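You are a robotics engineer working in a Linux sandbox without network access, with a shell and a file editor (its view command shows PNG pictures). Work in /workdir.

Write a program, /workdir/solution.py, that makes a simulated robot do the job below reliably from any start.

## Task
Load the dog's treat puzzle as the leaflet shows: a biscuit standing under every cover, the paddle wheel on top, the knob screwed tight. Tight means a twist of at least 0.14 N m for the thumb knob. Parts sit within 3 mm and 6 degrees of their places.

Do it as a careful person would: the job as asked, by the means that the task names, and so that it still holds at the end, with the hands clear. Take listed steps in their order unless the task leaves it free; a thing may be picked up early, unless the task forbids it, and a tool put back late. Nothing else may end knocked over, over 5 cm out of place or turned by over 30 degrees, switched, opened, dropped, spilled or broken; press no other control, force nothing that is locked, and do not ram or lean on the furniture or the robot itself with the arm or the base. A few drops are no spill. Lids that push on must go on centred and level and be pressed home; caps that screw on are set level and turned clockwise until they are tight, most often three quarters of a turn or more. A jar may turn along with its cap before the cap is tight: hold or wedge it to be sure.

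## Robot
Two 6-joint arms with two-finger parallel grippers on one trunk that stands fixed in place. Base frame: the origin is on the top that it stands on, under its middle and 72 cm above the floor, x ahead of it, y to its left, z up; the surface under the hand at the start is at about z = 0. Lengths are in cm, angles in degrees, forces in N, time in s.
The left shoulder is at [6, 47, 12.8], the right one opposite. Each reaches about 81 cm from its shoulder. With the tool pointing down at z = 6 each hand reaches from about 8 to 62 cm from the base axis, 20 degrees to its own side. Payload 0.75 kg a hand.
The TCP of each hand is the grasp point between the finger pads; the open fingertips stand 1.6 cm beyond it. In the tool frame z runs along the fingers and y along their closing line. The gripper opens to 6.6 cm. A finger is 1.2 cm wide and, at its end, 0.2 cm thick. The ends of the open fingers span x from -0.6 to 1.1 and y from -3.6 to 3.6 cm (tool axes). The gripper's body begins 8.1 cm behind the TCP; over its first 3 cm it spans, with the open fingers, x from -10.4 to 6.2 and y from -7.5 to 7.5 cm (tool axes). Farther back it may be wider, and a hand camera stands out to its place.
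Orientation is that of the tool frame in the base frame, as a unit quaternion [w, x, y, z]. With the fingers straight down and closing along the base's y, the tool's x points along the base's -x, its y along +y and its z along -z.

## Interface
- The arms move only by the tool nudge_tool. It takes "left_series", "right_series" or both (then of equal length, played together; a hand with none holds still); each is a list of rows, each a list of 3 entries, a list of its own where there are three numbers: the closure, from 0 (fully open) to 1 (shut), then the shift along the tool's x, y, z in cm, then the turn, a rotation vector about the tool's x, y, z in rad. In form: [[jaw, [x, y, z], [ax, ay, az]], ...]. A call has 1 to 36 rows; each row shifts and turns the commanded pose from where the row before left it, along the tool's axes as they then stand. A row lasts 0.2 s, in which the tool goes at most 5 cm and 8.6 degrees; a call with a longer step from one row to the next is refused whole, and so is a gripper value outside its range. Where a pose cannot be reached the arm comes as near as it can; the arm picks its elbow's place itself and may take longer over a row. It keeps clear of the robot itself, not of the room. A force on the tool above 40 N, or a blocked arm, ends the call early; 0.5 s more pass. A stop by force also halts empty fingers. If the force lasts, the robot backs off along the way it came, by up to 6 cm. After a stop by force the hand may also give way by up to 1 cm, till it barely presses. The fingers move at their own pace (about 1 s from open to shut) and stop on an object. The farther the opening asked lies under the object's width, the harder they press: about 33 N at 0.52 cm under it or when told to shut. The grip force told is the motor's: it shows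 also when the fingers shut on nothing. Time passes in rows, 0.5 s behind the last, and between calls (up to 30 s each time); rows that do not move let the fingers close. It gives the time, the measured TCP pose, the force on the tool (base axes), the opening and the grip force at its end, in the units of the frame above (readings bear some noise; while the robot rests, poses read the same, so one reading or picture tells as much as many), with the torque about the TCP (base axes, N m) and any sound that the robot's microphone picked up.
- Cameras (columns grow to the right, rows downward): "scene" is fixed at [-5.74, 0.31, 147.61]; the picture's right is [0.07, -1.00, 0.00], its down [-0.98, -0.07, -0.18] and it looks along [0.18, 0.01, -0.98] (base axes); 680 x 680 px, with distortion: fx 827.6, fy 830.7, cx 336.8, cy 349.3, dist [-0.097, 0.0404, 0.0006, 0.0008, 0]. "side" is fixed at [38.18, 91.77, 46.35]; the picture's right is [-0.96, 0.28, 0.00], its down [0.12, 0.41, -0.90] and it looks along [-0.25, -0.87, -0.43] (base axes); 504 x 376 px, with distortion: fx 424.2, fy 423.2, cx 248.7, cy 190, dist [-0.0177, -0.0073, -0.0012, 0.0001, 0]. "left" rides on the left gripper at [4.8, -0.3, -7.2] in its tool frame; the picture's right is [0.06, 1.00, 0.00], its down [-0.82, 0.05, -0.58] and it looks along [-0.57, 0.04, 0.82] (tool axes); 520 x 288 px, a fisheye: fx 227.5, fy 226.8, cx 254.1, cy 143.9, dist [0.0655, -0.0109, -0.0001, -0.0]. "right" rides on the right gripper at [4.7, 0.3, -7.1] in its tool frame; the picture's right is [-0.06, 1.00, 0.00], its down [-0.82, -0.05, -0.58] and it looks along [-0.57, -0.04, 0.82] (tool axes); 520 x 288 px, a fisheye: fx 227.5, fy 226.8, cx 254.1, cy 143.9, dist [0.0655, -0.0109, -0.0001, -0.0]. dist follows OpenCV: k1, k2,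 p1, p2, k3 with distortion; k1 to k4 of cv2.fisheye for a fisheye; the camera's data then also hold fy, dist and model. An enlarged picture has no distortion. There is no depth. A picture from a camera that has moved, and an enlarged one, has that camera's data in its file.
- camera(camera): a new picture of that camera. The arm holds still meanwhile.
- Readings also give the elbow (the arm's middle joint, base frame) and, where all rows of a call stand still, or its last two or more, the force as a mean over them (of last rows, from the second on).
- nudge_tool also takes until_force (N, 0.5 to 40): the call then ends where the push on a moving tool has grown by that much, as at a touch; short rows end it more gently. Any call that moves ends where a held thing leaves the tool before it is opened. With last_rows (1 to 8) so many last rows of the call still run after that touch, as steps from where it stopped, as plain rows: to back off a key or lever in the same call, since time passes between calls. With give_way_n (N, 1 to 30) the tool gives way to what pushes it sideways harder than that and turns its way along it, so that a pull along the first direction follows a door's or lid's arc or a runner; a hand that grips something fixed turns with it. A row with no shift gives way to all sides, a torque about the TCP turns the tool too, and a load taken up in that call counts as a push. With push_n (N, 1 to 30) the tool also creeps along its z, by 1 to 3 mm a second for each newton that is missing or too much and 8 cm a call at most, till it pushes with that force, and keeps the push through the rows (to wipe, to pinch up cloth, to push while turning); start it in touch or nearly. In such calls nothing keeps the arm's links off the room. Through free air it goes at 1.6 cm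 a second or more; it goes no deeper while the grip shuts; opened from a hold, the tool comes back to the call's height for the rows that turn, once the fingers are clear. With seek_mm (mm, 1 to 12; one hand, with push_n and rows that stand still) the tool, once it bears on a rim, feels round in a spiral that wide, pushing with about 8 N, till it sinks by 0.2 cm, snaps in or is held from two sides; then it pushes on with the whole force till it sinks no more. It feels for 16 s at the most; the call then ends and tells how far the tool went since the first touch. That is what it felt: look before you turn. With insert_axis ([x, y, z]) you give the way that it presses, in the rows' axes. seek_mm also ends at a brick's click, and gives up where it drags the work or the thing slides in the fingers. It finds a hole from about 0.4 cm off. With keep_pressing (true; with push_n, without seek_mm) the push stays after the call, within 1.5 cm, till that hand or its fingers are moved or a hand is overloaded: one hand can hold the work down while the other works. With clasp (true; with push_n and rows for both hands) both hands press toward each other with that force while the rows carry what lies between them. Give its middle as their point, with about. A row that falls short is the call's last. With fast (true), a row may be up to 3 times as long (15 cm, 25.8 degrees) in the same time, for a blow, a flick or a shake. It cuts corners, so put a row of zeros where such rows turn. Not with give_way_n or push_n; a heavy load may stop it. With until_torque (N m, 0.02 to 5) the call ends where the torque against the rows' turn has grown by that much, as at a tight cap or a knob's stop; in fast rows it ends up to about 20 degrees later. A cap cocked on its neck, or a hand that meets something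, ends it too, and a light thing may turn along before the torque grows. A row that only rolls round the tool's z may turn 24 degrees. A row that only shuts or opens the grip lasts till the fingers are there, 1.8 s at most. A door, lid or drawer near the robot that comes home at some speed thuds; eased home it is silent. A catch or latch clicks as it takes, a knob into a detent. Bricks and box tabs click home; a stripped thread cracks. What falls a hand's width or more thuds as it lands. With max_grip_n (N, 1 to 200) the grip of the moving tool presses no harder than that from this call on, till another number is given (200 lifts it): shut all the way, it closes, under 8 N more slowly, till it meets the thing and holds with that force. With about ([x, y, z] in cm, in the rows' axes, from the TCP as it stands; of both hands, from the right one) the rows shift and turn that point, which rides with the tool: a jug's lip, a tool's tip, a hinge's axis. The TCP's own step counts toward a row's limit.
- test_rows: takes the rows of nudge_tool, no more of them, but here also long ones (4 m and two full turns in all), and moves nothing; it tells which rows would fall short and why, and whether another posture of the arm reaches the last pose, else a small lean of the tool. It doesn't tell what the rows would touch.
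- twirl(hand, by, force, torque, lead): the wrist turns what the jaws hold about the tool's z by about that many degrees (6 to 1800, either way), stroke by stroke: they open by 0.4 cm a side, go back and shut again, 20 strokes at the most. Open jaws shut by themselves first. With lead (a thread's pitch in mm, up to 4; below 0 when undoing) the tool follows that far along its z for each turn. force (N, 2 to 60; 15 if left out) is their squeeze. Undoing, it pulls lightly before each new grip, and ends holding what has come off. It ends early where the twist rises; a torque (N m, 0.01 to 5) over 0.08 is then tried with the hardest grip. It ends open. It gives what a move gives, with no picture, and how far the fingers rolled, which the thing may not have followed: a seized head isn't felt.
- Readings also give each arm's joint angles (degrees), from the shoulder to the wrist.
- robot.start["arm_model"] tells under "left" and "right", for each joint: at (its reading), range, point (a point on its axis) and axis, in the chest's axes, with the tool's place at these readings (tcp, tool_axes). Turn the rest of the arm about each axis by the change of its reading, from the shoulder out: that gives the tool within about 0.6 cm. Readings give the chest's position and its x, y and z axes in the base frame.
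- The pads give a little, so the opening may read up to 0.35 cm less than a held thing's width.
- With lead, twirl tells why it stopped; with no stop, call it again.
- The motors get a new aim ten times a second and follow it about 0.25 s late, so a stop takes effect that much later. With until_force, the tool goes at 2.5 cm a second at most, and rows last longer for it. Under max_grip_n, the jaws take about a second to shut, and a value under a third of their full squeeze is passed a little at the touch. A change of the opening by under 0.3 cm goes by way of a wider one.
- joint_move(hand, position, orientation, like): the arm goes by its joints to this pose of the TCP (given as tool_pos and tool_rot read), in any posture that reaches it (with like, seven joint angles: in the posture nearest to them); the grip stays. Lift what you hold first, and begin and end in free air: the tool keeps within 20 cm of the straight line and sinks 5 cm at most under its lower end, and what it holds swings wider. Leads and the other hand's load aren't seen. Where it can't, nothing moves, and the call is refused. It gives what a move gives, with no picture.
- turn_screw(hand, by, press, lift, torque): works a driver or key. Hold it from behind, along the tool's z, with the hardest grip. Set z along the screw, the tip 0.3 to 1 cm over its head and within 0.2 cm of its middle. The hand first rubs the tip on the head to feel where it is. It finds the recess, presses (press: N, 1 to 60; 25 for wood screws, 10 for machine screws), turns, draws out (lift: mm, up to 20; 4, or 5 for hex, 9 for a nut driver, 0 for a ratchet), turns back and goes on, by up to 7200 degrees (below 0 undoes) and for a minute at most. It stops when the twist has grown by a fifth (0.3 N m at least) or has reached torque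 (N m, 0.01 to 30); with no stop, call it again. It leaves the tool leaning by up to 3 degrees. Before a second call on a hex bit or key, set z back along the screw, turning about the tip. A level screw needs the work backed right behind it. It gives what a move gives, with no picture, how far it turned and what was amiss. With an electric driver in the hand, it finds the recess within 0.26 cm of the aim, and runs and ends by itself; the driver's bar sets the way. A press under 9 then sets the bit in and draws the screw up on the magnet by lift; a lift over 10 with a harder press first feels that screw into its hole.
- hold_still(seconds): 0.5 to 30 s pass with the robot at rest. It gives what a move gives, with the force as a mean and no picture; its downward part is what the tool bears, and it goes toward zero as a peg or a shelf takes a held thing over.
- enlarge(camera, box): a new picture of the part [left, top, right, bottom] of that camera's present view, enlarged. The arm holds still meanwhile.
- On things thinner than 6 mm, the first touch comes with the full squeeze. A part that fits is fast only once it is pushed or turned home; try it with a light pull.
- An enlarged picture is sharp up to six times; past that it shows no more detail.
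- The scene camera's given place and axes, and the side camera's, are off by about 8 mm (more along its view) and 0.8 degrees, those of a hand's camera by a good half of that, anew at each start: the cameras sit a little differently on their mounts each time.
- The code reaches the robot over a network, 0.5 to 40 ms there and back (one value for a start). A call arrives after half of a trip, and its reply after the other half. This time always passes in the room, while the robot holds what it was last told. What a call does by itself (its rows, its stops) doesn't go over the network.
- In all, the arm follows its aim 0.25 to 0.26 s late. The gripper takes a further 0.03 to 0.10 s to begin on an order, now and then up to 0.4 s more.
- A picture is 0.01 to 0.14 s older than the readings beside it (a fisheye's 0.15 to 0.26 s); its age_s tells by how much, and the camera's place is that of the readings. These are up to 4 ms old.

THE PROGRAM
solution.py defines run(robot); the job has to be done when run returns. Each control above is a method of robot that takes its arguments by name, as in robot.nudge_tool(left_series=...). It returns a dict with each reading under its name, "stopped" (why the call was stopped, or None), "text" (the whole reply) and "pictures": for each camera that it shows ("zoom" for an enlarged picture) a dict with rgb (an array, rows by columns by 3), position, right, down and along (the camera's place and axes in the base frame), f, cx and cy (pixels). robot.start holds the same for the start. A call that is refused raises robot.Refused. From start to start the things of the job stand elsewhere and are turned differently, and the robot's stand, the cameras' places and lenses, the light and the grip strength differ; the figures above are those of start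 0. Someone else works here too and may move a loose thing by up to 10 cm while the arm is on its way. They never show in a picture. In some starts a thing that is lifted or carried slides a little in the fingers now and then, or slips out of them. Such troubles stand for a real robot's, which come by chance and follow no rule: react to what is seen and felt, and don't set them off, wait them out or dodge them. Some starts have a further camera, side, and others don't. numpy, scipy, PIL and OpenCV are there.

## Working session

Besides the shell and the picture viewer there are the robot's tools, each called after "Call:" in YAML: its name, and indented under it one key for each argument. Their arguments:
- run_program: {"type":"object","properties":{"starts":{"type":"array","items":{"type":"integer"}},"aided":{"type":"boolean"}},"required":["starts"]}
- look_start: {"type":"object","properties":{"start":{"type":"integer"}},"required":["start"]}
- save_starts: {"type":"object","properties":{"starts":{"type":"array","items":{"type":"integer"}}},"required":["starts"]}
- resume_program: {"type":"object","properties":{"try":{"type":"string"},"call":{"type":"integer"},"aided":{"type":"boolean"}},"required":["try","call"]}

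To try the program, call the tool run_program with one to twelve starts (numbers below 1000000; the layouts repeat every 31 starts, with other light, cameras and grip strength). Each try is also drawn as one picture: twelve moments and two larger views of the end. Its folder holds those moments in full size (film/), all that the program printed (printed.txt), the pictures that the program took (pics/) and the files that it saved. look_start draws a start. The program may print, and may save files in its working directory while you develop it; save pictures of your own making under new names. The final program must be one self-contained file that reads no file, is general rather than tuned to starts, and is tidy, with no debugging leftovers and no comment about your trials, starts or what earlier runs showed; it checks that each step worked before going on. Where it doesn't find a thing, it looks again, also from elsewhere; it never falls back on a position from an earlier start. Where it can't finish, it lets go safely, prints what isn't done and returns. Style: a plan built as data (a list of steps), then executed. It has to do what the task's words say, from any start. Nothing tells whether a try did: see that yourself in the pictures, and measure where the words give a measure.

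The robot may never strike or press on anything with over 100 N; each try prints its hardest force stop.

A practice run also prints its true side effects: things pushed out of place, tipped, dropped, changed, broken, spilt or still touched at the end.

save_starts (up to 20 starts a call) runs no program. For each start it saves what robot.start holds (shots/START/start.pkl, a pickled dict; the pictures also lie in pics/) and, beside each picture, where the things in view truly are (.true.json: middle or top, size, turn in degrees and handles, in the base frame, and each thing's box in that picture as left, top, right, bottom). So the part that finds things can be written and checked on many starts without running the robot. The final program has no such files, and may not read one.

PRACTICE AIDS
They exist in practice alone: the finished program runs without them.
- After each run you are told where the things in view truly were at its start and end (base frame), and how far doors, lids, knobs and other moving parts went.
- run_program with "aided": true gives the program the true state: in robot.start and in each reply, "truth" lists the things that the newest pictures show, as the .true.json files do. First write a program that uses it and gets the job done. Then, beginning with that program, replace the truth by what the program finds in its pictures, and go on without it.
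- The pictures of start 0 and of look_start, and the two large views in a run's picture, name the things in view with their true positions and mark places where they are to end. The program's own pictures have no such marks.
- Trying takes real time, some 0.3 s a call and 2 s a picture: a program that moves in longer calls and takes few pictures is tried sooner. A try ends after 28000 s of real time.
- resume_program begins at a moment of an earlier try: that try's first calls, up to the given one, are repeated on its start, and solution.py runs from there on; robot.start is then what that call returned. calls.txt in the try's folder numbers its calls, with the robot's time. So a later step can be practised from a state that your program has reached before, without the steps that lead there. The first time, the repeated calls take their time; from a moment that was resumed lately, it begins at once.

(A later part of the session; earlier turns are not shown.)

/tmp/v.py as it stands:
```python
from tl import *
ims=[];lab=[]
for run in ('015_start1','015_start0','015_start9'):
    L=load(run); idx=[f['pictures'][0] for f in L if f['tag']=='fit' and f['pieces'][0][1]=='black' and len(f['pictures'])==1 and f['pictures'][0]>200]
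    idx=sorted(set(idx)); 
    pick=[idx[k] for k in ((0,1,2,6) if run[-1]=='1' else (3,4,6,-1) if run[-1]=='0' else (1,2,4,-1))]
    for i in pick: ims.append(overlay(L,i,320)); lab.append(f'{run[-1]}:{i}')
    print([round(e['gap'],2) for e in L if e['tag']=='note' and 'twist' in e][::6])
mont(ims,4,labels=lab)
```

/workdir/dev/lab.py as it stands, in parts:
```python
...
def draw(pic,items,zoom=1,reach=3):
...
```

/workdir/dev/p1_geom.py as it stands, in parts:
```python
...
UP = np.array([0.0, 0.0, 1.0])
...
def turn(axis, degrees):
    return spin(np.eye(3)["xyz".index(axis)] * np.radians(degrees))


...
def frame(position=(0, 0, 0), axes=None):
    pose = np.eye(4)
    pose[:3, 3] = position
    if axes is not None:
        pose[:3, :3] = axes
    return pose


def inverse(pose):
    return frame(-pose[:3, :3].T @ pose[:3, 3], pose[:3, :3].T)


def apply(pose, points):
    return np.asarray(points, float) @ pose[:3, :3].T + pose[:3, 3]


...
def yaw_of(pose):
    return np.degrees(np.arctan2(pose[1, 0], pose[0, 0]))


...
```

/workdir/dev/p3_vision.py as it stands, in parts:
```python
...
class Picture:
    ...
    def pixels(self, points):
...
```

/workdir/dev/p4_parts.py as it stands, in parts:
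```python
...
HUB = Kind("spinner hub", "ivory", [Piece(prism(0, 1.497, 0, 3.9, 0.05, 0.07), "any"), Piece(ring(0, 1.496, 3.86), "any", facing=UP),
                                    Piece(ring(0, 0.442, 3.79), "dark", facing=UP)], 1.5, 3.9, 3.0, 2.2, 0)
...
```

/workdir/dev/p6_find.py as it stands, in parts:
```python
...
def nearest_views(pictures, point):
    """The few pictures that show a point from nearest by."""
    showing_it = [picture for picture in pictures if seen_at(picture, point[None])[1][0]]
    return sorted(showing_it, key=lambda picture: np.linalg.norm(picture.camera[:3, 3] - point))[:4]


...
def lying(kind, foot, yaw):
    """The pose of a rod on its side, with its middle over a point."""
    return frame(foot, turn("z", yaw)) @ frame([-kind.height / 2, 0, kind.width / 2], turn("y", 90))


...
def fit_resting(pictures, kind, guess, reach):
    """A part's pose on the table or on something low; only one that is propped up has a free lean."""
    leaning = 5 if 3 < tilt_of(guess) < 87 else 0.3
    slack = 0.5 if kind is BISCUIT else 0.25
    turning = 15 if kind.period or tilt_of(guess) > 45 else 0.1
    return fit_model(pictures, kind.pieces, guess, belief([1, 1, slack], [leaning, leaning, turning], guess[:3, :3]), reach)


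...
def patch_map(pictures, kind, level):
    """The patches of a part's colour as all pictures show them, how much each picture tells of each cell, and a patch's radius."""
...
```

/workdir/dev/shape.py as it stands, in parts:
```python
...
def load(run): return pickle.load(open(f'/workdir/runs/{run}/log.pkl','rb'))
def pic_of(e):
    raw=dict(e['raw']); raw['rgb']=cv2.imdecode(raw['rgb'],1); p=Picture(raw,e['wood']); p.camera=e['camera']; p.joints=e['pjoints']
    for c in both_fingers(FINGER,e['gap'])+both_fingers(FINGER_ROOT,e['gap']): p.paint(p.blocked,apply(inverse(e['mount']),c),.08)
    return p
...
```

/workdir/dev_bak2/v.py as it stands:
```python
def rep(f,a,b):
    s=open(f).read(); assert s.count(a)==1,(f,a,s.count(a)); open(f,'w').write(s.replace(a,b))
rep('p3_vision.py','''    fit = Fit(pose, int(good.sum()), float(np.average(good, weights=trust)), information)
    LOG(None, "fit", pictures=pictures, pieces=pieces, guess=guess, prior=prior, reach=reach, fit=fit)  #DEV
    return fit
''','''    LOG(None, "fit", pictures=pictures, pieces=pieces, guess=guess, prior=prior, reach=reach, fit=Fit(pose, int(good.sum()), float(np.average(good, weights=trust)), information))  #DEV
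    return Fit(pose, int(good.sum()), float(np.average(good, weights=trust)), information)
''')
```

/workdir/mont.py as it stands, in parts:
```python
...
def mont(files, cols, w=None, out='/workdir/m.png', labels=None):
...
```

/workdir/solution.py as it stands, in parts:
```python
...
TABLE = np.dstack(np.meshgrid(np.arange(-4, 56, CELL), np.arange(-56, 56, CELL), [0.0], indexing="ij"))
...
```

```bash
cd /workdir; sed -n 1,300p dev/p8_job.py
```

```text
# ---------------------------------------------------------------- the job

# Postures of the right arm (the left one mirrors them): out of the way, and a round of views over its half of the table.
PARKED = (14, -13, 98, 0, 95, 14)
SURVEY = [(27, -2, 98, 2, 113, 34), (9, -14, 107, 23, 95, 70), (55, -7, 100, 24, 81, 102), (55, 27, 60, 29, 95, 60),
          (68, 35, 40, 24, 117, 66), (51, 38, 42, 0, 115, 1), (75, 13, 74, 0, 93, -45), (48, 1, 97, 0, 82, -52),
          (43, 1, 95, -22, 103, -22)]
# Each further round of views has the waist and the wrist turned by some degrees.
SURVEY_CHANGES = np.array([(0, 0, 0, 0, 0, 0), (-4, 0, 0, 0, 0, 30), (3, 0, 0, 0, 0, -30)])
# The board looks the same after a half turn; it is taken the way round that is nearest to the leaflet's view from above.
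HALF_TURNS, AS_DRAWN = frames(np.zeros(3), turns("z", [0, 180])), frame(axes=turn("z", -90))
GRIP_FORCE, GENTLE_FORCE = 25, 15
# Where a part is aimed, try after try, beside the seen middle of its place.
SEARCH = [np.zeros(3)] * 2 + [turn("z", degrees) @ [0.17, 0, 0] for degrees in (0, 180, 90, 270)]
# The hand sinks by this much while its fingers shut.
SAG = 0.15
# The wrist's roll to either side while it screws, and the twist (N m) beyond its friction that counts as safely tight.
STROKE, TIGHT = 150, 0.27
# Above this cost a part is first set down elsewhere and taken anew, if that costs less.
AWKWARD = 6.0
Move = namedtuple("Move", "cost arm thing grip target place")


def mirrored(arm, joints):
    return np.array(joints, float) * [-arm.sign, 1, 1, -arm.sign, 1, -arm.sign]


def levelled(pose):
    return frame([*pose[:2, 3], 0], turn("z", yaw_of(pose)))


def showing(kind):
    """What shows of a part in its place: a biscuit's foot is sunk in its well."""
    return [piece._replace(floor=SPIGOT_TOP + 0.1) for piece in kind.pieces] if kind is BISCUIT else kind.pieces


def landmarks(kind):
    """A seated part in the board's model: the less play it has in its place, the more its edges tell."""
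    if kind is HUB:
        return kind.pieces[:2]
    if kind is WHEEL:
        return [piece._replace(weight=0.5) for piece in BOSS] + [piece._replace(colour=None) for piece in BLADES]
    return [Piece(kind.pieces[0].corners, kind.colour if kind in COVERS.values() else None, 0.1)]


def tips_height(pose):
    return apply(pose, FINGER_TIP)[:, 2].min()


class Job:
    def __init__(self, robot):
        self.arms = [Arm(robot, "left"), Arm(robot, "right")]
        self.board = self.bare = None
        self.things = []
        self.astray = set()
        self.twists = []
        self.rounds = 0
        self.upset = self.tight = self.checked = False

    # ------------------------------------------------------------ what is known

    def seated(self):
        return [thing for thing in self.things if thing.place]

    def vacant(self, places):
        return [place for place in places if all(thing.place is not place for thing in self.things)]

    def uncovered(self):
        """The seated parts that have nothing on top of them."""
        return [thing for thing in self.seated() if not any(
            np.hypot(*(other.seat - thing.seat)[:2, 3]) < 1 and other.middle()[2] > thing.middle()[2] for other in self.seated())]

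    def set_board(self, pose):
        self.board = levelled(pose)
        for thing in self.seated():
            thing.pose = self.board @ thing.seat

    def board_model(self):
        """The board as it looks with the parts that are on it."""
        return BOARD + [POST_TIP] + [piece._replace(corners=apply(thing.seat, piece.corners))
                                     for thing in self.seated() for piece in landmarks(thing.kind)]

    def fit_seated(self, thing, pictures, slack=0.3):
        """A part's pose on the board, where its neighbours may hide it; it has about that much room to the sides."""
        others = [Piece(apply(inverse(thing.pose) @ other.pose, piece.corners), None)
                  for other in self.seated() if other is not thing for piece in other.kind.pieces if piece.facing is None]
        turning = 10 if thing.kind.period else 0.1
        return fit_model(pictures, showing(thing.kind) + others, thing.pose, belief([slack, slack, 0.4], [1, 1, turning]), 0.5)

    def seat_error(self, thing, pictures):
        """How far a seated part is seen to be from its place, as a shift and a turn; None if it is not there."""
        fit = self.fit_seated(thing, pictures)
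        error = twist_to(nearest(likenesses(thing.kind, self.board @ thing.place.pose), fit.pose), fit.pose)
        LOG(None, "note", name=thing.kind.name, share=fit.share, seen=fit.seen, error=error * [1, 1, 1, 57, 57, 57])  #DEV
        return error if fit.share > 0.45 and np.hypot(*error[:2]) < 0.6 and error[2] < 0.75 else None

    def obstacles(self, thing=None, place=None):
        """Upright cylinders round everything but a part and the place that it goes to."""
        x, y = self.board[:2, 3]
        around = [(x, y, 1.0, POST_TOP)] + [(*apply(self.board, well)[:2], 2.0, SPIGOT_TOP) for well in WELLS]
        around += [cylinder for other in self.things if other is not thing for cylinder in other.cylinders()]
        if place:
            foot = (self.board @ place.pose)[:3, 3]
            around = [cylinder for cylinder in around if np.hypot(*(cylinder[:2] - foot[:2])) > 1]
        return ROBOT_BODY + [(x, y, BOARD_RADIUS, DECK)] + around

    # ------------------------------------------------------------ looking round

    def park(self, arm):
        joints = mirrored(arm, PARKED)
        if np.abs(arm.joints - joints).max() > 5:
            arm.move(route(arm, arm.tool(joints)))

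    def use(self, arm):
        for other in self.arms:
            if other is not arm:
                self.park(other)

    def survey(self):
        """Pictures of the whole table from both hands, as pairs (arm, picture)."""
        views, change = [], SURVEY_CHANGES[self.rounds % len(SURVEY_CHANGES)]
        self.rounds += 1
        for arm in self.arms:
            self.use(arm)
            self.park(arm)
            for joints in SURVEY + change:
                arm.move([mirrored(arm, joints)])
                views.append((arm, arm.look()))
            arm.move([mirrored(arm, PARKED)])
        return views

    def find_mount(self, arm):
        """Find where the hand's camera truly sits; glare on the fingers calls for another posture."""
        fits = []
        for joints in (PARKED, *SURVEY[:4]):
            arm.move([mirrored(arm, joints)])
            fits.append(arm.fit_fingers())
            if fits[-1].share > 0.92:
                break
        best = max(fits, key=lambda fit: fit.share)
        if best.share < 0.7:
            raise Trouble(f"the {arm.side} camera does not show its fingers")
        arm.mount = inverse(best.pose) @ arm.given_mount
        self.park(arm)

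    def get_ready(self):
        """Find where the cameras sit and how the arms err, then the board and the parts."""
        for arm in self.arms:
            self.find_mount(arm)
        for _ in range(3):
            views = self.survey()
            for arm in self.arms:
                arm.wood = wood_of([picture for owner, picture in views if owner is arm])
            for arm, picture in views:
                picture.wood = arm.wood
            sights = [(arm, picture, find_board(picture)) for arm, picture in views]
            sights = [sight for sight in sights if sight[2].share > 0.7 and sight[2].seen > 150]
            if any(sum(sight[0] is arm for sight in sights) < 3 for arm in self.arms):
                continue
            board, misfits = calibrate(self.arms, sights)
            LOG(None, "calibrated", board=board, misfits=misfits)  #DEV
            if np.mean(misfits < 2.5) > 0.8:
                for arm, picture in views:
                    picture.camera = arm.tool(picture.joints) @ arm.mount
                self.set_board(nearest(board @ HALF_TURNS, AS_DRAWN))
                return self.take_stock([picture for _, picture in views])
        raise Trouble("the board was not seen clearly")

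    def take_stock(self, pictures):
        """Strike off the seated parts that are no longer in their places, and find all the loose ones."""
        # A fallen wheel may hide the others, whose check then waits till it is in its place.
        sound = self.seated() if WHEEL in self.astray and self.vacant([WHEEL_PLACE]) else []
        for _ in range(3):
            for thing in self.uncovered():
                if thing in sound or self.seat_error(thing, nearest_views(pictures, thing.middle())) is not None:
                    sound.append(thing)
                else:
                    thing.place = None
                    self.astray.add(thing.kind)
        self.things = self.seated() + loose_parts(pictures, self.board, self.seated(), self.astray)
        self.bare = bare_table(pictures)
        for thing in self.things:
            if thing.kind in self.astray and not thing.place:
                self.seat_if_home(thing)

    def seat(self, thing, place, pose):
        """Note that a part fills a place, turned as in this pose."""
        thing.place, thing.seat = place, frame(place.pose[:3, 3], turn("z", yaw_of(inverse(self.board) @ pose)))
        self.set_board(self.board)
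        self.checked = False
        self.tight = self.tight and place is not KNOB_PLACE

    def seat_if_home(self, thing):
        """A part that has fallen squarely into its place stays there."""
        for place in self.vacant([place for place in PLACES if place.kind is thing.kind]):
            error = twist_to(nearest(likenesses(thing.kind, self.board @ place.pose), thing.pose), thing.pose)
            turned = thing.kind is WHEEL and abs(error[5]) > np.radians(4)
            if np.hypot(*error[:2]) < 0.5 and error[2] < 0.35 and tilt_of(thing.pose) < 5 and not turned:
                return self.seat(thing, place, thing.pose)

    def look_again(self):
        """Find the board and the loose parts anew."""
        pictures = [picture for _, picture in self.survey()]
        fit = fit_model(pictures, self.board_model(), self.board, belief([1, 1, 0.1], [0.1, 0.1, 4]), 1.2)
        if fit.share < 0.5:
            fit = max((find_board(picture, self.board_model()) for picture in pictures), key=lambda fit: fit.seen * fit.share ** 4)
            fit = fit._replace(pose=nearest(fit.pose @ HALF_TURNS, self.board))
        if fit.share > 0.5:
            self.set_board(fit.pose)
        self.take_stock(pictures)
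        self.upset = False

    # ------------------------------------------------------------ choosing

    def costs_at(self, thing, pose, place=None):
        return grip_costs(self.arms, thing.kind, pose, self.obstacles(thing, place), place)

    def tool_at(self, arm, thing, pose, grip, place=None):
        return best_pose(arm, thing.kind, pose, grip, self.obstacles(thing, place), place)

    def move_for(self, thing, costs, target, place):
        arm, tilt = np.unravel_index(np.argmin(costs), costs.shape)
        return Move(costs.min(), self.arms[arm], thing, grip_of(thing.kind, TILTS[tilt]), target, place)

    def free_spots(self, thing):
        """Poses on bare table with room for a part and the fingers round it, the nearest to it first.

        A rod that has been taken up from its side may also be laid down so."""
        room = thing.kind.radius + (8.5 if thing.kind is WHEEL else 1.5)
        spots = TABLE[::8, ::8][(mean_over(self.bare, 0, room) > 0.93)[::8, ::8]]
        spots = spots[(spots[:, 0] > 10) & (spots[:, 0] < FRONT - 4) & (np.abs(spots[:, 1]) < 45)]
        for x, y, radius, _ in self.obstacles(thing):
            spots = spots[np.hypot(spots[:, 0] - x, spots[:, 1] - y) > radius + room + 0.5]
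        spots = spots[np.argsort(np.linalg.norm(spots - thing.middle(), axis=1))][:30]
        fallen = thing.kind in self.astray and tilt_of(thing.pose) > 45
        return [frame(spot) for spot in spots] + [lying(thing.kind, spot, 45 * k) for k, spot in enumerate(spots) if fallen]

    def cheapest(self, places):
        """The next move: parts are matched to the places so that no awkward pair is left over."""
        things = [thing for thing in self.things if not thing.place and any(place.kind is thing.kind for place in places)]
        if not things:
            raise Trouble(f"no loose {places[0].kind.name} was found")
        picks = [self.costs_at(thing, thing.pose) for thing in things]
        puts = [grip_costs(self.arms, place.kind, self.board @ place.pose, self.obstacles(None, place), place) for place in places]
        table = np.array([[min((pick + put).min(), 20) if thing.kind is place.kind else 1e3 for place, put in zip(places, puts)]
                          for thing, pick in zip(things, picks)])
        i, j = min(zip(*linear_sum_assignment(table)), key=lambda pair: table[pair] - 4 * (tilt_of(things[pair[0]].pose) > 45))
        thing, place = things[i], places[j]
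        move = self.move_for(thing, picks[i] + puts[j], self.board @ place.pose, place)
        if move.cost > AWKWARD:
            for spot in self.free_spots(thing):
                there = self.costs_at(thing, spot)
                relay = self.move_for(thing, picks[i] + there + (there + puts[j]).min() + 2.5, spot, None)
                move = min(move, relay, key=lambda option: option.cost)
        LOG(None, "choose", name=thing.kind.name, cost=move.cost, side_=move.arm.side, grip=move.grip, pose=thing.pose, target=move.target, relay=move.place is None)  #DEV
        return move

    def reachable(self, arm, pose):
        """Ask the robot whether the tool gets to a pose and a little farther; if not, that posture is shunned."""
        farther = shifted(pose, 0.6 * (unit((arm.shoulder - pose)[:3, 3] * [1, 1, 0]) - UP))
        if arm.can_follow(route(arm, pose) + [arm.joints_for(farther)]):
            return True
        arm.shunned.append(arm.joints_for(pose))
        return False

    def choose(self, places):
        """The cheapest move that the arm can make."""
        for _ in range(25):
            cost, arm, thing, grip, target, place = move = self.cheapest(places)
            if cost > 45:
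                break
            self.use(arm)
            if all(self.reachable(arm, self.tool_at(arm, thing, pose, grip, end)) for pose, end in ((thing.pose, None), (target, place))):
                return move
        raise Trouble(f"there is no way to bring the {thing.kind.name} to its place")

    # ------------------------------------------------------------ handling

    def pick(self, move):
        arm, thing, kind = move.arm, move.thing, move.thing.kind
        pose = self.tool_at(arm, thing, thing.pose, move.grip)
        rise = max(cylinder[3] for cylinder in thing.cylinders()) - tips_height(pose) + 1.2
        arm.jaw = 0.0
        arm.move(route(arm, shifted(pose, (rise + 1.0) * UP)))
        picture = arm.look() if kind is WHEEL else arm.look(thing.middle(), 2 * kind.radius + 4)
        fit = fit_resting([picture], kind, thing.pose, 0.7)
        if fit.share < 0.5:
            raise Trouble(f"the {kind.name} is no longer where it was")
        thing.pose = fit.pose
        pose = nearest(tool_poses(kind, thing.pose, move.grip), pose)
        self.grasp(arm, kind, pose, rise)
        found = inverse(arm.tool()) @ thing.pose
        if found[:3, 2] @ move.grip[:3, 2] < 0:
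            found = end_for_end(kind, found)
        arm.held, arm.grip = thing, frame(found[:3, 3] * [1, 0, 1], nearest(likenesses(kind, move.grip), found)[:3, :3])
        thing.place = None
        if move.place and np.hypot(*(thing.pose - self.board)[:2, 3]) < BOARD_RADIUS:
            arm.lift(max(3.0, move.place.threshold + 0.4 - thing.pose[2, 3]))
```

```bash
cd /workdir; sed -n 300,570p dev/p8_job.py; cat dev/exp_drop.py
```

```text
            arm.lift(max(3.0, move.place.threshold + 0.4 - thing.pose[2, 3]))

    def grasp(self, arm, kind, pose, rise, tolerance=0.12):
        """Come down on a pose from that far above it and shut the fingers."""
        arm.jaw = 1 - (kind.width + 2 * CLEARANCE) / FULL_GAP
        if arm.settle(shifted(pose, rise * UP), PAD, tolerance) > 0.4:
            arm.shunned.append(arm.joints_for(pose))
            raise Trouble(f"the {arm.side} hand does not get over the {kind.name}")
        if arm.lower(pose[2, 3] + SAG, rise - 0.6) > 0.6:
            arm.lift(rise)
            arm.shunned.append(arm.joints_for(pose))
            raise Trouble(f"the fingers met something beside the {kind.name}")
        arm.set_gap(0, max_grip_n=GENTLE_FORCE if kind is BISCUIT else GRIP_FORCE)
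        if not -0.6 < arm.gap - kind.width < 0.45:
            raise Trouble(f"the fingers did not close on the {kind.name}")

    def check_grip(self, arm, picture, pieces=None):
        """Measure how the part sits in the fingers; those with a round body may have turned in them."""
        kind, tool = arm.held.kind, arm.tool(picture.joints)
        turning = np.diag(np.radians([0, 0, 0, 0, 0, 10 * (kind in (WHEEL, KNOB))]) ** 2)
        for reach in (0.5, 1.3):
            spread = np.linalg.inv(belief([0.4, 0.06, 0.4], [0.5, 6 * reach, 0.5], arm.grip[:3, :3])) + turning
            fit = fit_model([picture], pieces or kind.pieces, tool @ arm.grip, np.linalg.inv(spread), reach)
            if fit.share > 0.5:
                arm.grip = inverse(tool) @ fit.pose
                return fit.pose
        raise Trouble(f"the {kind.name} is not seen in the hand")

    def check_board(self, pictures):
        fit = fit_model(pictures, self.board_model(), self.board, belief([0.5, 0.5, 0.15], [0.25, 0.25, 2]), 0.6)
        if fit.share < 0.4:
            raise Trouble("the board is no longer where it was")
        self.set_board(fit.pose)
        return fit.pose

    def close_views(self, arm, thing):
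        """An enlarged picture of a seated part and a wide one, with the camera's pose taken from the board."""
        pictures = [arm.look(thing.middle(), 2 * thing.kind.radius + 4), arm.look()]
        seen = self.check_board(pictures)
        for picture in pictures:
            picture.camera = self.board @ inverse(seen) @ picture.camera
        return pictures

    def aim(self, arm, place):
        """Look at the held part and the board together; gives the pose at which the part belongs."""
        kind = arm.held.kind
        pictures = [arm.look(apply(arm.tool() @ arm.grip, UP * kind.height / 3), 2 * kind.radius + 5), arm.look()]
        pose = self.check_grip(arm, pictures[0])
        for picture in pictures:
            for piece in kind.pieces:
                picture.paint(picture.blocked, apply(inverse(picture.camera) @ pose, piece.corners), 0.1)
        return self.check_board(pictures) @ place.pose

    def insert(self, arm, place):
        """Lower the held part into its place."""
        kind = arm.held.kind
        pose, rise = self.tool_at(arm, arm.held, self.board @ place.pose, arm.grip, place), place.rise()
        for attempt, offset in enumerate(SEARCH):
            view = lookout(pose, rise + 0.4, place)
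            arm.move(route(arm, view))
            arm.settle(view, arm.grip[:3, 3], 0.4, tries=2)
            target = self.aim(arm, place)
            pose = shifted(nearest(tool_poses(kind, target, arm.grip), pose), offset)
            if arm.settle(shifted(pose, rise * UP), arm.grip[:3, 3], 0.05) > 0.3:
                arm.shunned.append(arm.joints_for(pose))
                raise Trouble(f"the {arm.side} hand does not get over the place of the {kind.name}")
            # The fingertips stay out of the wells, where a biscuit drops the last bit by itself; a cover is pressed home.
            spare = max(0.05, SPIGOT_TOP + 0.35 - tips_height(pose)) if kind is BISCUIT else -0.12 if place in COVER_PLACES else 0.05
            arm.lower(pose[2, 3] + spare, first=1.9)
            seen = self.check_grip(arm, arm.look(apply(target, UP * kind.height / 2), 2 * kind.radius + 4), showing(kind))
            LOG(arm, "inserted", name=kind.name, target=target, seen=seen, grip=arm.grip, goal=pose)  #DEV
            error = (seen - target)[:3, 3] - offset
            askew = place is KNOB_PLACE and tilt_of(seen) > 4.5
            limit = 0.36 + 0.08 * attempt if place in COVER_PLACES else spare + 0.6
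            if error[2] < limit and np.hypot(*error[:2]) < 0.5 and not askew:
                return
            arm.lift(pose[2, 3] + rise - arm.tool()[2, 3] + 0.5)
        arm.shunned.append(arm.joints_for(pose))
        raise Trouble(f"the {kind.name} does not go into its place")

    def release(self, arm):
        """Open the fingers and, once they are truly open, draw them off."""
        gap = min(arm.gap + 2 * CLEARANCE + 0.8, FULL_GAP)
        arm.held = None
        arm.set_gap(gap)
        for _ in range(3):
            if arm.gap < gap - 0.6:
                arm.set_gap(gap)
            if arm.gap < gap - 0.6:
                arm.lift(0.4)
        arm.lift(3.5)

    def set_down(self, arm, spot):
        """Leave the held part on the table."""
        thing = arm.held
        pose = self.tool_at(arm, thing, spot, arm.grip)
        arm.move(route(arm, shifted(pose, 2 * UP)))
        with suppress(Trouble):
            self.check_grip(arm, arm.look(apply(arm.tool() @ arm.grip, UP * thing.kind.height / 2), 2 * thing.kind.radius + 4))
        pose = nearest(tool_poses(thing.kind, spot, arm.grip), pose)
        arm.settle(shifted(pose, 1.5 * UP), arm.grip[:3, 3], 0.3)
        arm.lower(pose[2, 3] - 0.1)
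        thing.pose = spot if tilt_of(spot) > 45 else levelled(arm.tool() @ arm.grip)
        self.release(arm)

    def put(self, arm, thing, place):
        """Leave the held part in its place; tells how far from it the part is then seen."""
        self.insert(arm, place)
        self.seat(thing, place, arm.tool() @ arm.grip)
        if place is KNOB_PLACE:
            self.wind(arm, thing)
        self.release(arm)
        error = self.seat_error(thing, self.close_views(arm, thing))
        if error is None:
            raise Trouble(f"the {thing.kind.name} is not seen in its place")
        return error

    def bring(self, places):
        """Bring one part to a fitting place among these, or to a spot from which it will get there."""
        _, arm, thing, _, target, place = move = self.choose(self.vacant(places))
        for _ in range(3):
            self.pick(move)
            if place is None:
                return self.set_down(arm, target)
            error = self.put(arm, thing, place)
            if place not in COVER_PLACES or (error[2] < 0.35 and np.hypot(*error[3:5]) < np.radians(2.7)):
                return
        raise Trouble(f"the {thing.kind.name} stays wedged on its rim")

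    def easy_spot(self, arm):
        """The nearest spot where the held part is easily left; if there is none, the one that it came from."""
        thing, around = arm.held, self.obstacles(arm.held)
        return min(self.free_spots(thing) or [thing.pose],
                   key=lambda spot: max(1, pose_cost(arm, thing.kind, tool_poses(thing.kind, spot, arm.grip), around).min()))

    def clear_hands(self):
        """Set down what is still held, note what has slipped out, and open the hands."""
        for arm in self.arms:
            if arm.held and arm.gap < 0.5 * arm.held.kind.width:
                self.astray.add(arm.held.kind)
                arm.held = None
            if arm.held and not arm.held.place:
                self.set_down(arm, self.easy_spot(arm))
            elif arm.jaw > 0.9:
                self.release(arm)
            arm.held, arm.jaw = None, 0.0

    # ------------------------------------------------------------ screwing

    def check_knob(self, arm, knob):
        """Measure the knob's turn and height on the post."""
        fit = self.fit_seated(knob, self.close_views(arm, knob)[:1], slack=0.06)
        if fit.share < 0.4:
            raise Trouble("the knob is not seen on the post")
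        knob.seat = frame(fit.pose[2, 3] * UP, turn("z", yaw_of(fit.pose) - yaw_of(self.board)))
        self.set_board(self.board)
        LOG(None, "note", knob=fit.pose[:3, 3], share=fit.share, yaw=yaw_of(fit.pose), board=yaw_of(self.board))  #DEV

    def wind(self, arm, knob):
        """Turn the gripped knob as far as the wrist goes, gently where it resists; tells whether it became tight.

        Most readings are of the knob running free, so their median is the wrist's own friction."""
        start, twist, step = arm.tool(), 0.0, 4
        for _ in range(100):
            if twist > TIGHT or arm.joints[5] > STROKE:
                break
            self.twists.append(arm.roll(step))
            twist = self.twists[-1] - np.clip(np.median(self.twists), 0.1, 0.22)
            step = 12 if twist < 0.08 and step == 12 else 3 if twist > 0.04 else 12
            LOG(arm, "note", twist=twist, raw=self.twists[-1], q=arm.joints[5], lag=arm.aim[5] - arm.joints[5], z=arm.tool()[2, 3], g=arm.gap)  #DEV
        knob.seat = knob.seat @ frame(axes=turn("z", yaw_of(arm.tool()) - yaw_of(start)))
        self.set_board(self.board)
        return twist > TIGHT

    def catch_thread(self, arm):
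        """A knob that has missed the thread lies low on the post; raised to the thread's start, it takes hold."""
        height, lead = arm.tool()[2, 3], arm.aim - arm.joints
        arm.lift(1.2)
        arm.play([arm.joints + lead])
        arm.lower(min(arm.tool()[2, 3], height + 0.75))

    def tighten(self):
        """Take the knob with the wrist wound back and turn it, stroke after stroke, till it is tight and down on the wheel."""
        knob = next(thing for thing in self.seated() if thing.kind is KNOB)
        grip = grip_of(KNOB, 0)
        arm = self.arms[np.argmin(self.costs_at(knob, knob.pose, KNOB_PLACE)[:, 0])]
        self.use(arm)
        for stroke in range(9):
            poses = tool_poses(KNOB, knob.pose, grip)
            pose = poses[np.argmin(np.abs(arm.joints_for(poses)[:, 5] + STROKE - 25))]
            arm.move(route(arm, shifted(pose, 3.2 * UP)))
            self.check_knob(arm, knob)
            pose = nearest(tool_poses(KNOB, knob.pose, grip), pose)
            self.grasp(arm, KNOB, shifted(pose, UP * max(0, KNOB_HOME + 0.6 - tips_height(pose))), 2.2, 0.07)
            if stroke == 0 and knob.seat[2, 3] < KNOB_HOME + 0.45:
                self.catch_thread(arm)
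            tight = self.wind(arm, knob)
            self.release(arm)
            if tight:
                self.check_knob(arm, knob)
                self.tight = knob.seat[2, 3] < KNOB_HOME + 0.5
                break
        if not self.tight:
            raise Trouble("the knob does not draw down tight")

    def check_all(self):
        self.look_again()
        self.checked = True

    def withdraw(self):
        self.clear_hands()
        for arm in self.arms:
            self.park(arm)


Step = namedtuple("Step", "name act done")


def filling(name, places):
    return Step(name, lambda job: job.bring(places), lambda job: not job.vacant(places))


PLAN = [
    Step("find the board and the parts", Job.get_ready, lambda job: job.bare is not None),
    filling("stand a biscuit in every well", WELL_PLACES),
    filling("put a cover over every biscuit", COVER_PLACES),
    filling("slide the hub onto the post", [HUB_PLACE]),
    filling("put the paddle wheel on top", [WHEEL_PLACE]),
    filling("set the knob on the post", [KNOB_PLACE]),
    Step("screw the knob tight", Job.tighten, lambda job: job.tight),
    Step("check the whole puzzle", Job.check_all, lambda job: job.checked),
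]
MOST_ACTS, MOST_SETBACKS = 70, 7


def run(robot):
    """Work on the first step of the plan that is not done, so that whatever comes undone is done anew."""
    RECORD.append(dict(tag="start", truth=robot.start.get("truth"))); LOG.fits = True  #DEV
    try:  #DEV
        work(robot)  #DEV
    finally:  #DEV
        SAVE()  #DEV
def work(robot):  #DEV
    job = Job(robot)
    mishaps = (Trouble, robot.Refused, ValueError)
    setbacks = 0
    for _ in range(MOST_ACTS):
        pending = [step for step in PLAN if not step.done(job)]
        if not pending or setbacks > MOST_SETBACKS:
            break
        try:
            if job.upset:
                job.clear_hands()
                job.look_again()
            else:
                seated = len(job.seated())
                pending[0].act(job)
                if len(job.seated()) != seated:
                    setbacks = 0
        except mishaps as trouble:
            print(f"Setback at '{pending[0].name}': {trouble}")
            LOG(None, "trouble", text=str(trouble))  #DEV
            job.upset = job.bare is not None
            setbacks += 1
    try:
        job.withdraw()
    except mishaps as trouble:
        print(f"The hands are not clear: {trouble}")
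    pending = [step.name for step in PLAN if not step.done(job)]
    print("Not done: " + "; ".join(pending) if pending else "The puzzle is loaded.")
# practice only: lets parts go over the board, to try the recovery
import zlib
PLAN[:] = [PLAN[i] for i in (0, 2, 3, 4, 5)]
MOST_SETBACKS = 4
_insert, _init = Job.insert, Job.__init__
def init(self, robot):
    _init(self, robot)
    self.rng = np.random.default_rng(zlib.crc32(str(robot.start["left_tool_pos"]).encode()) + SALT)
    self.drops = [HUB, WHEEL, [HUB, WHEEL, WHEEL, KNOB][self.rng.integers(4)]]
    if KNOB not in self.drops: PLAN.pop()
def insert(self, arm, place):
    kind = arm.held.kind
    if kind not in self.drops:
        return _insert(self, arm, place)
    self.drops.remove(kind)
    pose = self.tool_at(arm, arm.held, self.board @ place.pose, arm.grip, place)
    path = arm.paced(route(arm, lookout(pose, place.rise() + 0.4, place)), 2.0)
    far = np.array([np.hypot(*(arm.tool(q) @ arm.grip - self.board)[:2, 3]) for q in path])
    r = self.rng.uniform(1, 16 if kind is WHEEL else 11)
    k = max(1, int(np.argmax(far < r)) if (far < r).any() else len(path))
    arm.play(path[:k])
    at = (arm.tool() @ arm.grip)[:3, 3]
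    arm.set_gap(6.6); arm.set_gap(0)
    print("DROP", kind.name, "from", (at - self.board[:3, 3]).round(1))
    LOG(None, "note", drop=kind.name)
    raise Trouble("dropped on purpose")
Job.__init__, Job.insert = init, insert
```

```bash
cd /workdir; ls runs | tail -5; ls runs/028* | head -20; cat dev/shape.py | head -40; cat dev/v.py | head -60
```

```text
028_start605
028_start606
028_start607
028_start608
028_start609
runs/028_start600:
calls.txt
film
film.png
log.pkl
pics
printed.txt
solution.py

runs/028_start601:
calls.txt
film
film.png
log.pkl
pics
printed.txt
solution.py

runs/028_start602:
calls.txt
from lab import *
def sdist(poly,pts):
    a=poly; b=np.roll(poly,-1,0); d=b-a; L=(d*d).sum(1)+1e-12
    t=np.clip(((pts[:,None]-a)*d).sum(2)/L,0,1); v=pts[:,None]-(a+t[...,None]*d); D=np.linalg.norm(v,axis=2); k=D.argmin(1); r=np.arange(len(pts))
    return D[r,k]*np.sign(v[r,k,0]*d[k,1]-v[r,k,1]*d[k,0])
def shape_fit(make,params,free,obs,rounds=3,reach=(6,4,3),psig=None):
    """make(params,ctx)->pieces ; obs: list of dict(pic,pose,guess,sigma,ctx)"""
    params=dict(params); p0=dict(params)
    for rnd in range(rounds):
        data=[]
        for o in obs:
            pcs=make(params,o.get('ctx')); 
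            d=[]
            for pts,px,n,pc in edge_samples(o['pic'],pcs,o['pose']):
                off,cl=find_edges(o['pic'],px,n,pc.colour,reach[min(rnd,len(reach)-1)])
                k=cl>.5
                if k.any():
                    r=o['pic'].rays((px+off[:,None]*n)[k]); d.append(([i for i,q in enumerate(pcs) if q is pc][0],r[:,:2]/r[:,2:],r[:,2]**1.5*o['pic'].focal[0] if o['pic'].fisheye is not None else np.full(k.sum(),o['pic'].focal[0])))
            data.append(d)
        def res(o,d,pr,pose):
            pcs=make(pr,o.get('ctx')); out=[]
            for i,pts,f in d:
                c=outline(apply(pose,pcs[i].corners)); out.append(sdist(c[:,:2]/np.maximum(c[:,2:],.3),pts)*f)
            return np.concatenate(out) if out else np.zeros(0)
        for it in range(4):
            nf=len(free); H=np.diag([1/(psig or .3)**2]*nf); g=np.array([(p0[k]-params[k])/(psig or .3)**2 for k in free]); back=[]; allr=[]
            for o,d in zip(obs,data):
                r=res(o,d,params,o['pose']); w=1/(1+(r/(1.0 if rnd else 2.5))**2)**2/.7**2; allr.append(r)
                A=np.array([(res(o,d,{**params,k:params[k]+1e-3},o['pose'])-r)/1e-3 for k in free]).T
                B=np.array([(res(o,d,params,twisted(o['pose'],1e-4*e))-r)/1e-4 for e in np.eye(6)]).T
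                if o.get('world') is not None:
                    P,gp=o['world'](o['pose'])
                else: P=np.diag(o['sigma']**-2.); gp=P@twist_to(o['pose'],o['guess'])
                BB=np.linalg.inv(B.T@(B*w[:,None])+P); AB=A.T@(B*w[:,None]); gb=gp-B.T@(w*r)
                H+=A.T@(A*w[:,None])-AB@BB@AB.T; g+=-A.T@(w*r)-AB@BB@gb; back.append((BB,AB,gb))
            dp=np.linalg.solve(H,g)
            for k,v in zip(free,dp): params[k]+=v
            for o,(BB,AB,gb) in zip(obs,back): o['pose']=twisted(o['pose'],BB@(gb-AB.T@dp))
        r=np.concatenate(allr); sd=np.sqrt(np.diag(np.linalg.inv(H)))
        print('round',rnd,'n',len(r),'mad %.2f'%np.median(np.abs(r)),' '.join('%s=%.3f(%.3f)'%(k,params[k],s) for k,s in zip(free,sd)))
from shape import *
ims=[];lab=[]
for run,a,b,mid in (('028_start600',520,668,[36.6,-1.9,3.5]),('028_start606',407,553,[45,4.5,1.5]),('028_start608',485,592,[32.6,1.9,3.5]),('028_start609',376,481,[34,-7,3.5])):
    L=load(run); P=[pic_of(e) for e in L[a:b] if e['tag']=='look']; mid=np.array(mid)
    for p in nearest_views(P,mid):
        u=p.pixels(apply(inverse(p.camera),mid)); 
        im=cv2.resize(cv2.getRectSubPix(p.rgb[...,::-1].astype(np.uint8),(90,90),tuple(map(float,u))),(200,200),interpolation=cv2.INTER_CUBIC)
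        lk=cv2.resize(cv2.getRectSubPix((255*ramp(p.likeness('ivory',p.rgb),0,.5)).astype(np.uint8),(90,90),tuple(map(float,u))),(200,200))
        ims+= [im,cv2.cvtColor(lk,cv2.COLOR_GRAY2BGR)]; lab+=[run[-3:],'']
    while len(ims)%8: ims.append(np.zeros((200,200,3),np.uint8)); lab.append('')
mont(ims,8,labels=lab)
```

```bash
cd /workdir; export OMP_NUM_THREADS=1 OPENBLAS_NUM_THREADS=1; cat dev/lab.py | head -40; cat > dev/v2.py <<'E'
from shape import *
for s in range(600,610):
    L=load('028_start%d'%s)
    for i,e in enumerate(L):
        if e['tag']=='note' and 'fallen' in e: print(s,i,e['fallen'],e['fits'])
        if e['tag']=='note' and 'drop' in e: print(s,i,'DROP',e['drop'])
E
cd dev; timeout 200 python v2.py | cut -c1-260; nproc
```

```text
import sys,glob,pickle,os
sys.path.insert(0,'/workdir'); sys.path.insert(0,'/workdir/dev')
for f in sorted(glob.glob('/workdir/dev/p[0-9]_*.py')): exec(compile(open(f).read(),f,'exec'))
from mont import mont
np.set_printoptions(precision=3,suppress=True,linewidth=200)
def campose(raw):
    return frame(raw['position'],Rotation.from_matrix(np.array([raw['right'],raw['down'],raw['along']]).T).as_matrix())
def toolpose(r,side):
    q=r[side+'_tool_rot']; return frame(r[side+'_tool_pos'],Rotation.from_quat([*q[1:],q[0]]).as_matrix())
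def draw(pic,items,zoom=1,reach=3):
    im=cv2.resize(pic.rgb[...,::-1].astype(np.uint8),None,fx=zoom,fy=zoom,interpolation=cv2.INTER_CUBIC)
    for pieces,pose in items:
        for pts,px,n,piece in edge_samples(pic,pieces,pose):
            off,cl=find_edges(pic,px,n,piece.colour,reach) if reach else (px[:,0]*0,px[:,0]*0+1)
            for p,o,c in zip(px,off,cl):
                cv2.circle(im,tuple(np.rint(((p+.5)*zoom-.5)*16).astype(int)),10,(0,255,0) if abs(o)<1.2 and c>.3 else (0,0,255),-1,cv2.LINE_AA,4)
    return im
600 396 DROP spinner hub
600 519 DROP spinner hub
600 668 spinner hub [([30.6, 29.2, 1.5], 90, 0.34, 53), ([33.9, -2.2, 3.4], 90, 0.34, 51), ([36.3, -1.4, 1.5], 16, 0.43, 152), ([50.7, -29.2, 4.8], 49, 0.39, 42), ([47.6, -43.1, 0.7], 50, 0.22, 28), ([53.6, -27.6, 1.9], 86, 0.32, 38), ([48.4, -23.2, 0.9], 52, 
600 813 spinner hub [([51.6, -26.5, 1.6], 90, 0.36, 44), ([33.7, -2.3, 3.4], 90, 0.38, 59), ([33.0, -1.9, 4.5], 85, 0.34, 64), ([2.1, -0.0, 8.8], 121, 0.57, 71), ([48.2, 38.5, -0.4], 51, 0.32, 30), ([46.3, -43.5, 3.1], 54, 0.21, 22), ([53.0, -44.7, 1.3], 39, 0
600 966 spinner hub [([-2.6, 39.3, -0.2], 0, 0.36, 46), ([34.8, -3.8, 3.5], 90, 0.44, 53), ([39.3, -1.0, 5.4], 102, 0.47, 85), ([3.1, 0.4, -0.1], 26, 0.38, 112), ([2.9, -1.7, 0.3], 31, 0.37, 90), ([52.7, -28.4, 2.4], 78, 0.31, 63), ([2.8, -2.3, 1.2], 58, 0.33,
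601 367 DROP spinner hub
601 572 DROP paddle wheel
601 680 paddle wheel [([52.4, -30.3, 0.0], 0, 0.15, 52), ([39.8, -3.5, 2.1], 0, 0.28, 162), ([33.1, 5.0, 5.4], 75, 0.19, 171), ([34.7, -7.7, 5.3], 64, 0.19, 160), ([38.3, -1.1, 5.5], 0, 0.8, 701), ([46.6, -0.6, 4.4], 41, 0.24, 134), ([49.5, -29.2, 2.7], 39, 0.
601 696 DROP paddle wheel
601 809 paddle wheel [([50.5, -1.0, 0.1], 0, 0.15, 94), ([40.1, -2.8, 2.0], 0, 0.17, 133), ([33.3, 4.4, 5.5], 61, 0.17, 148), ([33.9, -8.1, 5.4], 67, 0.23, 205), ([38.1, -1.6, 5.5], 0, 0.8, 882), ([45.9, -0.8, 5.2], 78, 0.23, 167), ([50.0, -29.3, 1.6], 54, 0.3
602 616 DROP spinner hub
602 739 DROP spinner hub
602 909 DROP paddle wheel
602 985 paddle wheel [([45.2, 7.1, 0.2], 0, 0.14, 90), ([43.6, 7.4, 2.1], 0, 0.24, 145), ([36.2, 4.2, 6.2], 22, 0.84, 832)]
603 501 DROP spinner hub
603 629 DROP spinner hub
603 792 DROP paddle wheel
603 865 paddle wheel [([42.9, 6.2, 0.3], 0, 0.29, 203), ([38.0, 3.0, 1.9], 0, 0.15, 119), ([41.6, 5.9, 2.4], 24, 0.89, 895)]
604 466 DROP spinner hub
604 641 DROP paddle wheel
604 726 DROP paddle wheel
604 801 paddle wheel [([26.3, 8.6, -0.1], 0, 0.24, 162), ([31.5, 3.2, 1.9], 0, 0.4, 279), ([31.5, 3.5, 3.4], 36, 0.87, 813)]
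605 450 DROP spinner hub
605 610 DROP paddle wheel
605 716 paddle wheel [([53.1, -20.5, 0.0], 0, 0.21, 122), ([38.0, -1.8, 2.1], 0, 0.24, 183), ([33.4, -8.0, 4.9], 60, 0.2, 173), ([29.9, 4.7, 6.1], 79, 0.18, 135), ([43.8, 2.1, 5.2], 78, 0.22, 163), ([36.2, -0.5, 5.5], 0, 0.79, 836), ([53.3, -22.8, 2.7], 61, 0.
605 732 DROP paddle wheel
605 816 paddle wheel [([52.6, -22.1, 0.1], 0, 0.17, 69), ([37.5, -2.3, 2.3], 0, 0.29, 199), ([31.0, 3.4, 6.2], 91, 0.17, 133), ([33.1, -8.2, 2.2], 68, 0.22, 182), ([36.3, -2.2, 5.2], 19, 0.82, 780)]
606 406 DROP spinner hub
606 553 spinner hub [([49.4, -15.2, 1.5], 90, 0.38, 49), ([27.4, -13.7, 3.4], 90, 0.33, 52), ([3.7, 2.8, 2.6], 75, 0.28, 27), ([46.3, 35.6, 5.5], 40, 0.14, 37), ([2.2, -2.8, 0.5], 54, 0.29, 88), ([2.6, -2.7, 0.9], 72, 0.29, 66), ([47.3, -0.4, 3.6], 45, 0.25, 6
606 698 spinner hub [([51.1, -8.6, 1.4], 90, 0.33, 36), ([49.4, 39.3, -0.1], 80, 0.27, 60), ([43.7, 37.1, 8.0], 77, 0.17, 31), ([49.8, 24.2, 2.1], 16, 0.3, 31), ([54.5, -38.9, 8.1], 71, 0.24, 22), ([45.8, -48.3, 3.1], 70, 0.27, 26)]
606 841 spinner hub [([48.8, -24.9, 1.6], 90, 0.34, 41), ([49.6, 38.7, -0.6], 34, 0.31, 57), ([2.5, 0.1, 9.0], 124, 0.58, 85), ([44.9, 3.8, 1.1], 75, 0.32, 61), ([51.3, 14.3, 1.9], 110, 0.21, 38), ([50.1, 0.1, -0.6], 54, 0.23, 78), ([48.6, 21.3, 1.1], 30, 0.16
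606 990 spinner hub [([48.5, -7.2, 1.5], 90, 0.45, 61), ([27.5, -13.8, 3.4], 90, 0.35, 57), ([4.2, 3.1, 3.2], 90, 0.39, 38), ([1.8, -3.1, 0.3], 57, 0.3, 90), ([2.8, -2.1, 0.8], 53, 0.22, 67), ([47.6, -0.7, 3.7], 47, 0.23, 61), ([55.1, -39.3, 9.0], 74, 0.25, 23
607 454 DROP spinner hub
607 626 DROP paddle wheel
607 707 paddle wheel [([39.0, 10.0, 1.3], 0, 0.51, 379), ([31.3, 9.6, 2.0], 0, 0.19, 145), ([41.3, 15.2, 0.5], 65, 0.26, 136), ([38.9, 9.8, 1.5], 9, 0.87, 755)]
607 720 DROP paddle wheel
607 801 paddle wheel [([38.2, 10.6, 1.4], 0, 0.57, 415), ([31.2, 9.6, 1.9], 0, 0.2, 134), ([38.1, 10.4, 1.5], 9, 0.85, 712)]
608 484 DROP spinner hub
609 375 DROP spinner hub
609 675 square cover [([30.6, -20.4, -0.2], 0, 0.52, 100), ([23.7, 4.6, 2.0], 0, 0.12, 24), ([30.8, -20.6, -0.1], 3, 0.6, 150), ([51.7, 19.1, 0.7], 47, 0.3, 44), ([38.0, 24.0, 0.2], 11, 0.31, 63), ([40.9, 26.7, 4.3], 35, 0.12, 26)]
609 851 square cover [([30.6, -20.5, -0.0], 0, 0.55, 104), ([30.5, -20.5, -0.1], 4, 0.68, 169), ([43.5, 25.6, 3.5], 16, 0.21, 44), ([42.1, 23.6, 6.5], 54, 0.18, 46), ([43.5, 17.8, 3.2], 28, 0.17, 30)]
609 1023 square cover [([30.5, -20.4, -0.4], 0, 0.62, 123), ([30.5, -20.4, -0.4], 2, 0.6, 147), ([28.6, -23.8, 8.7], 28, 0.17, 37), ([45.6, 20.4, 0.2], 24, 0.13, 26), ([39.2, 22.4, 1.1], 31, 0.14, 42), ([28.6, -16.3, 7.6], 32, 0.3, 81), ([45.4, 21.5, 0.7], 9, 
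1
```

```bash
cd /workdir/dev; export OMP_NUM_THREADS=1 OPENBLAS_NUM_THREADS=1; cat > v2.py <<'E'
from shape import *
import time
ims=[];lab=[]
for run,a,b,mid in (('028_start600',520,668,[36.6,-1.7,3.5]),('028_start600',670,813,[36.6,-1.7,3.5]),('028_start606',407,553,[45,4.5,1.5]),('028_start606',555,698,[45,4.5,1.5]),('028_start608',485,592,[32.6,1.9,3.5]),('028_start609',376,481,[34,-7,3.5])):
    L=load(run); P=[pic_of(e) for e in L[a:b] if e['tag']=='look']; mid=np.array(mid)
    V=nearest_views(P,mid); t=time.time()
    fits=[fit_resting(V,HUB,lying(HUB,mid+[0.3,-0.4,-1.5],y),0.9) for y in range(0,180,20)]
    print(run,len(P),[round(f.share,2) for f in fits],round(time.time()-t,2))
    f=max(fits,key=lambda f:f.share); f=fit_resting(V,HUB,f.pose,0.5); print('   ',f.share,f.seen,apply(f.pose,UP*1.95),yaw_of(f.pose@frame(axes=turn('y',-90))))
    for lv in (1,2.5,4):
        sc=patch_map(P,HUB,lv)[0]; near=np.linalg.norm(TABLE[...,:2]-mid[:2],axis=-1)<3; c=np.unravel_index(np.argmax(sc*near),sc.shape); print('    level',lv,TABLE[c][:2],round(sc[c],2),'cells above',(sc>sc[c]).sum())
    for p in V:
        u=p.pixels(apply(inverse(p.camera),mid)); 
        im=draw(p,[(HUB.pieces,inverse(p.camera)@f.pose)],zoom=3)
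        ims.append(cv2.getRectSubPix(im,(220,220),tuple(map(float,u*3)))); lab.append(run[-3:])
    while len(ims)%4: ims.append(np.zeros((220,220,3),np.uint8)); lab.append('')
mont(ims,8,labels=lab)
E
timeout 300 python v2.py | cut -c1-200; cat ../mont.py 2>/dev/null | head -20
```

```text
028_start600 18 [0.38, 0.45, 0.47, 0.42, 0.91, 0.91, 0.9, 0.51, 0.42] 0.89
    0.9066666666666666 204 [36.505 -1.896  3.453] 106.24294543728901
    level 1 [36.4 -1.6] 0.21 cells above 468
    level 2.5 [37.2 -3.2] 0.4 cells above 21
    level 4 [36.8 -2.4] 0.67 cells above 0
028_start600 18 [0.38, 0.48, 0.47, 0.43, 0.94, 0.95, 0.96, 0.59, 0.44] 0.85
    0.9548872180451128 254 [36.524 -1.91   3.428] 106.69268612929841
    level 1 [38.4 -2.8] 0.31 cells above 141
    level 2.5 [37.6 -2.4] 0.53 cells above 0
    level 4 [36.8 -2.4] 0.73 cells above 0
028_start606 18 [0.46, 0.33, 0.31, 0.29, 0.36, 0.3, 0.33, 0.87, 0.43] 0.95
    0.8670360110803325 313 [45.008  4.933  1.519] 149.4917316226744
    level 1 [45.2  4.4] 0.36 cells above 39
    level 2.5 [44.   4.4] 0.32 cells above 64
    level 4 [43.2  4.8] 0.2 cells above 304
028_start606 18 [0.39, 0.33, 0.31, 0.33, 0.3, 0.37, 0.34, 0.74, 0.76] 0.82
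    0.754863813229572 194 [45.095  4.879  1.465] 149.7278012505251
    level 1 [44.8  4.8] 0.24 cells above 187
    level 2.5 [44.  4.] 0.36 cells above 43
    level 4 [44.   3.2] 0.15 cells above 518
028_start608 18 [0.89, 0.89, 0.9, 0.47, 0.42, 0.34, 0.31, 0.4, 0.43] 0.92
    0.8928571428571429 200 [32.672  1.865  3.378] 21.27483247048806
    level 1 [31.6 -0.8] 0.19 cells above 620
    level 2.5 [33.6  2. ] 0.44 cells above 19
    level 4 [32.8  1.6] 0.68 cells above 0
028_start609 18 [0.87, 0.88, 0.31, 0.3, 0.31, 0.3, 0.33, 0.31, 0.87] 0.78
    0.8686868686868687 172 [34.471 -6.781  3.445] -2.4615113870344114
    level 1 [36.  -6.8] 0.45 cells above 39
    level 2.5 [36.  -6.8] 0.57 cells above 0
    level 4 [34.8 -7.2] 0.76 cells above 0
import sys, cv2, numpy as np
def mont(files, cols, w=None, out='/workdir/m.png', labels=None):
    ims=[cv2.imread(f) if isinstance(f,str) else f for f in files]
    if w: ims=[cv2.resize(i,(w,int(i.shape[0]*w/i.shape[1])),interpolation=cv2.INTER_AREA if w<i.shape[1] else cv2.INTER_CUBIC) for i in ims]
    H=max(i.shape[0] for i in ims); W=max(i.shape[1] for i in ims)
    rows=(len(ims)+cols-1)//cols
    M=np.zeros((rows*H,cols*W,3),np.uint8)
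    for k,i in enumerate(ims):
        r,c=divmod(k,cols); M[r*H:r*H+i.shape[0],c*W:c*W+i.shape[1]]=i
        lab=labels[k] if labels else (files[k].split('/')[-1][:-4] if isinstance(files[k],str) else str(k))
        cv2.putText(M,str(lab),(c*W+3,r*H+14),0,0.5,(0,255,255),1)
    cv2.imwrite(out,M)
if __name__=='__main__':
    mont(sys.argv[4:],int(sys.argv[2]),int(sys.argv[3]) or None,sys.argv[1])
```

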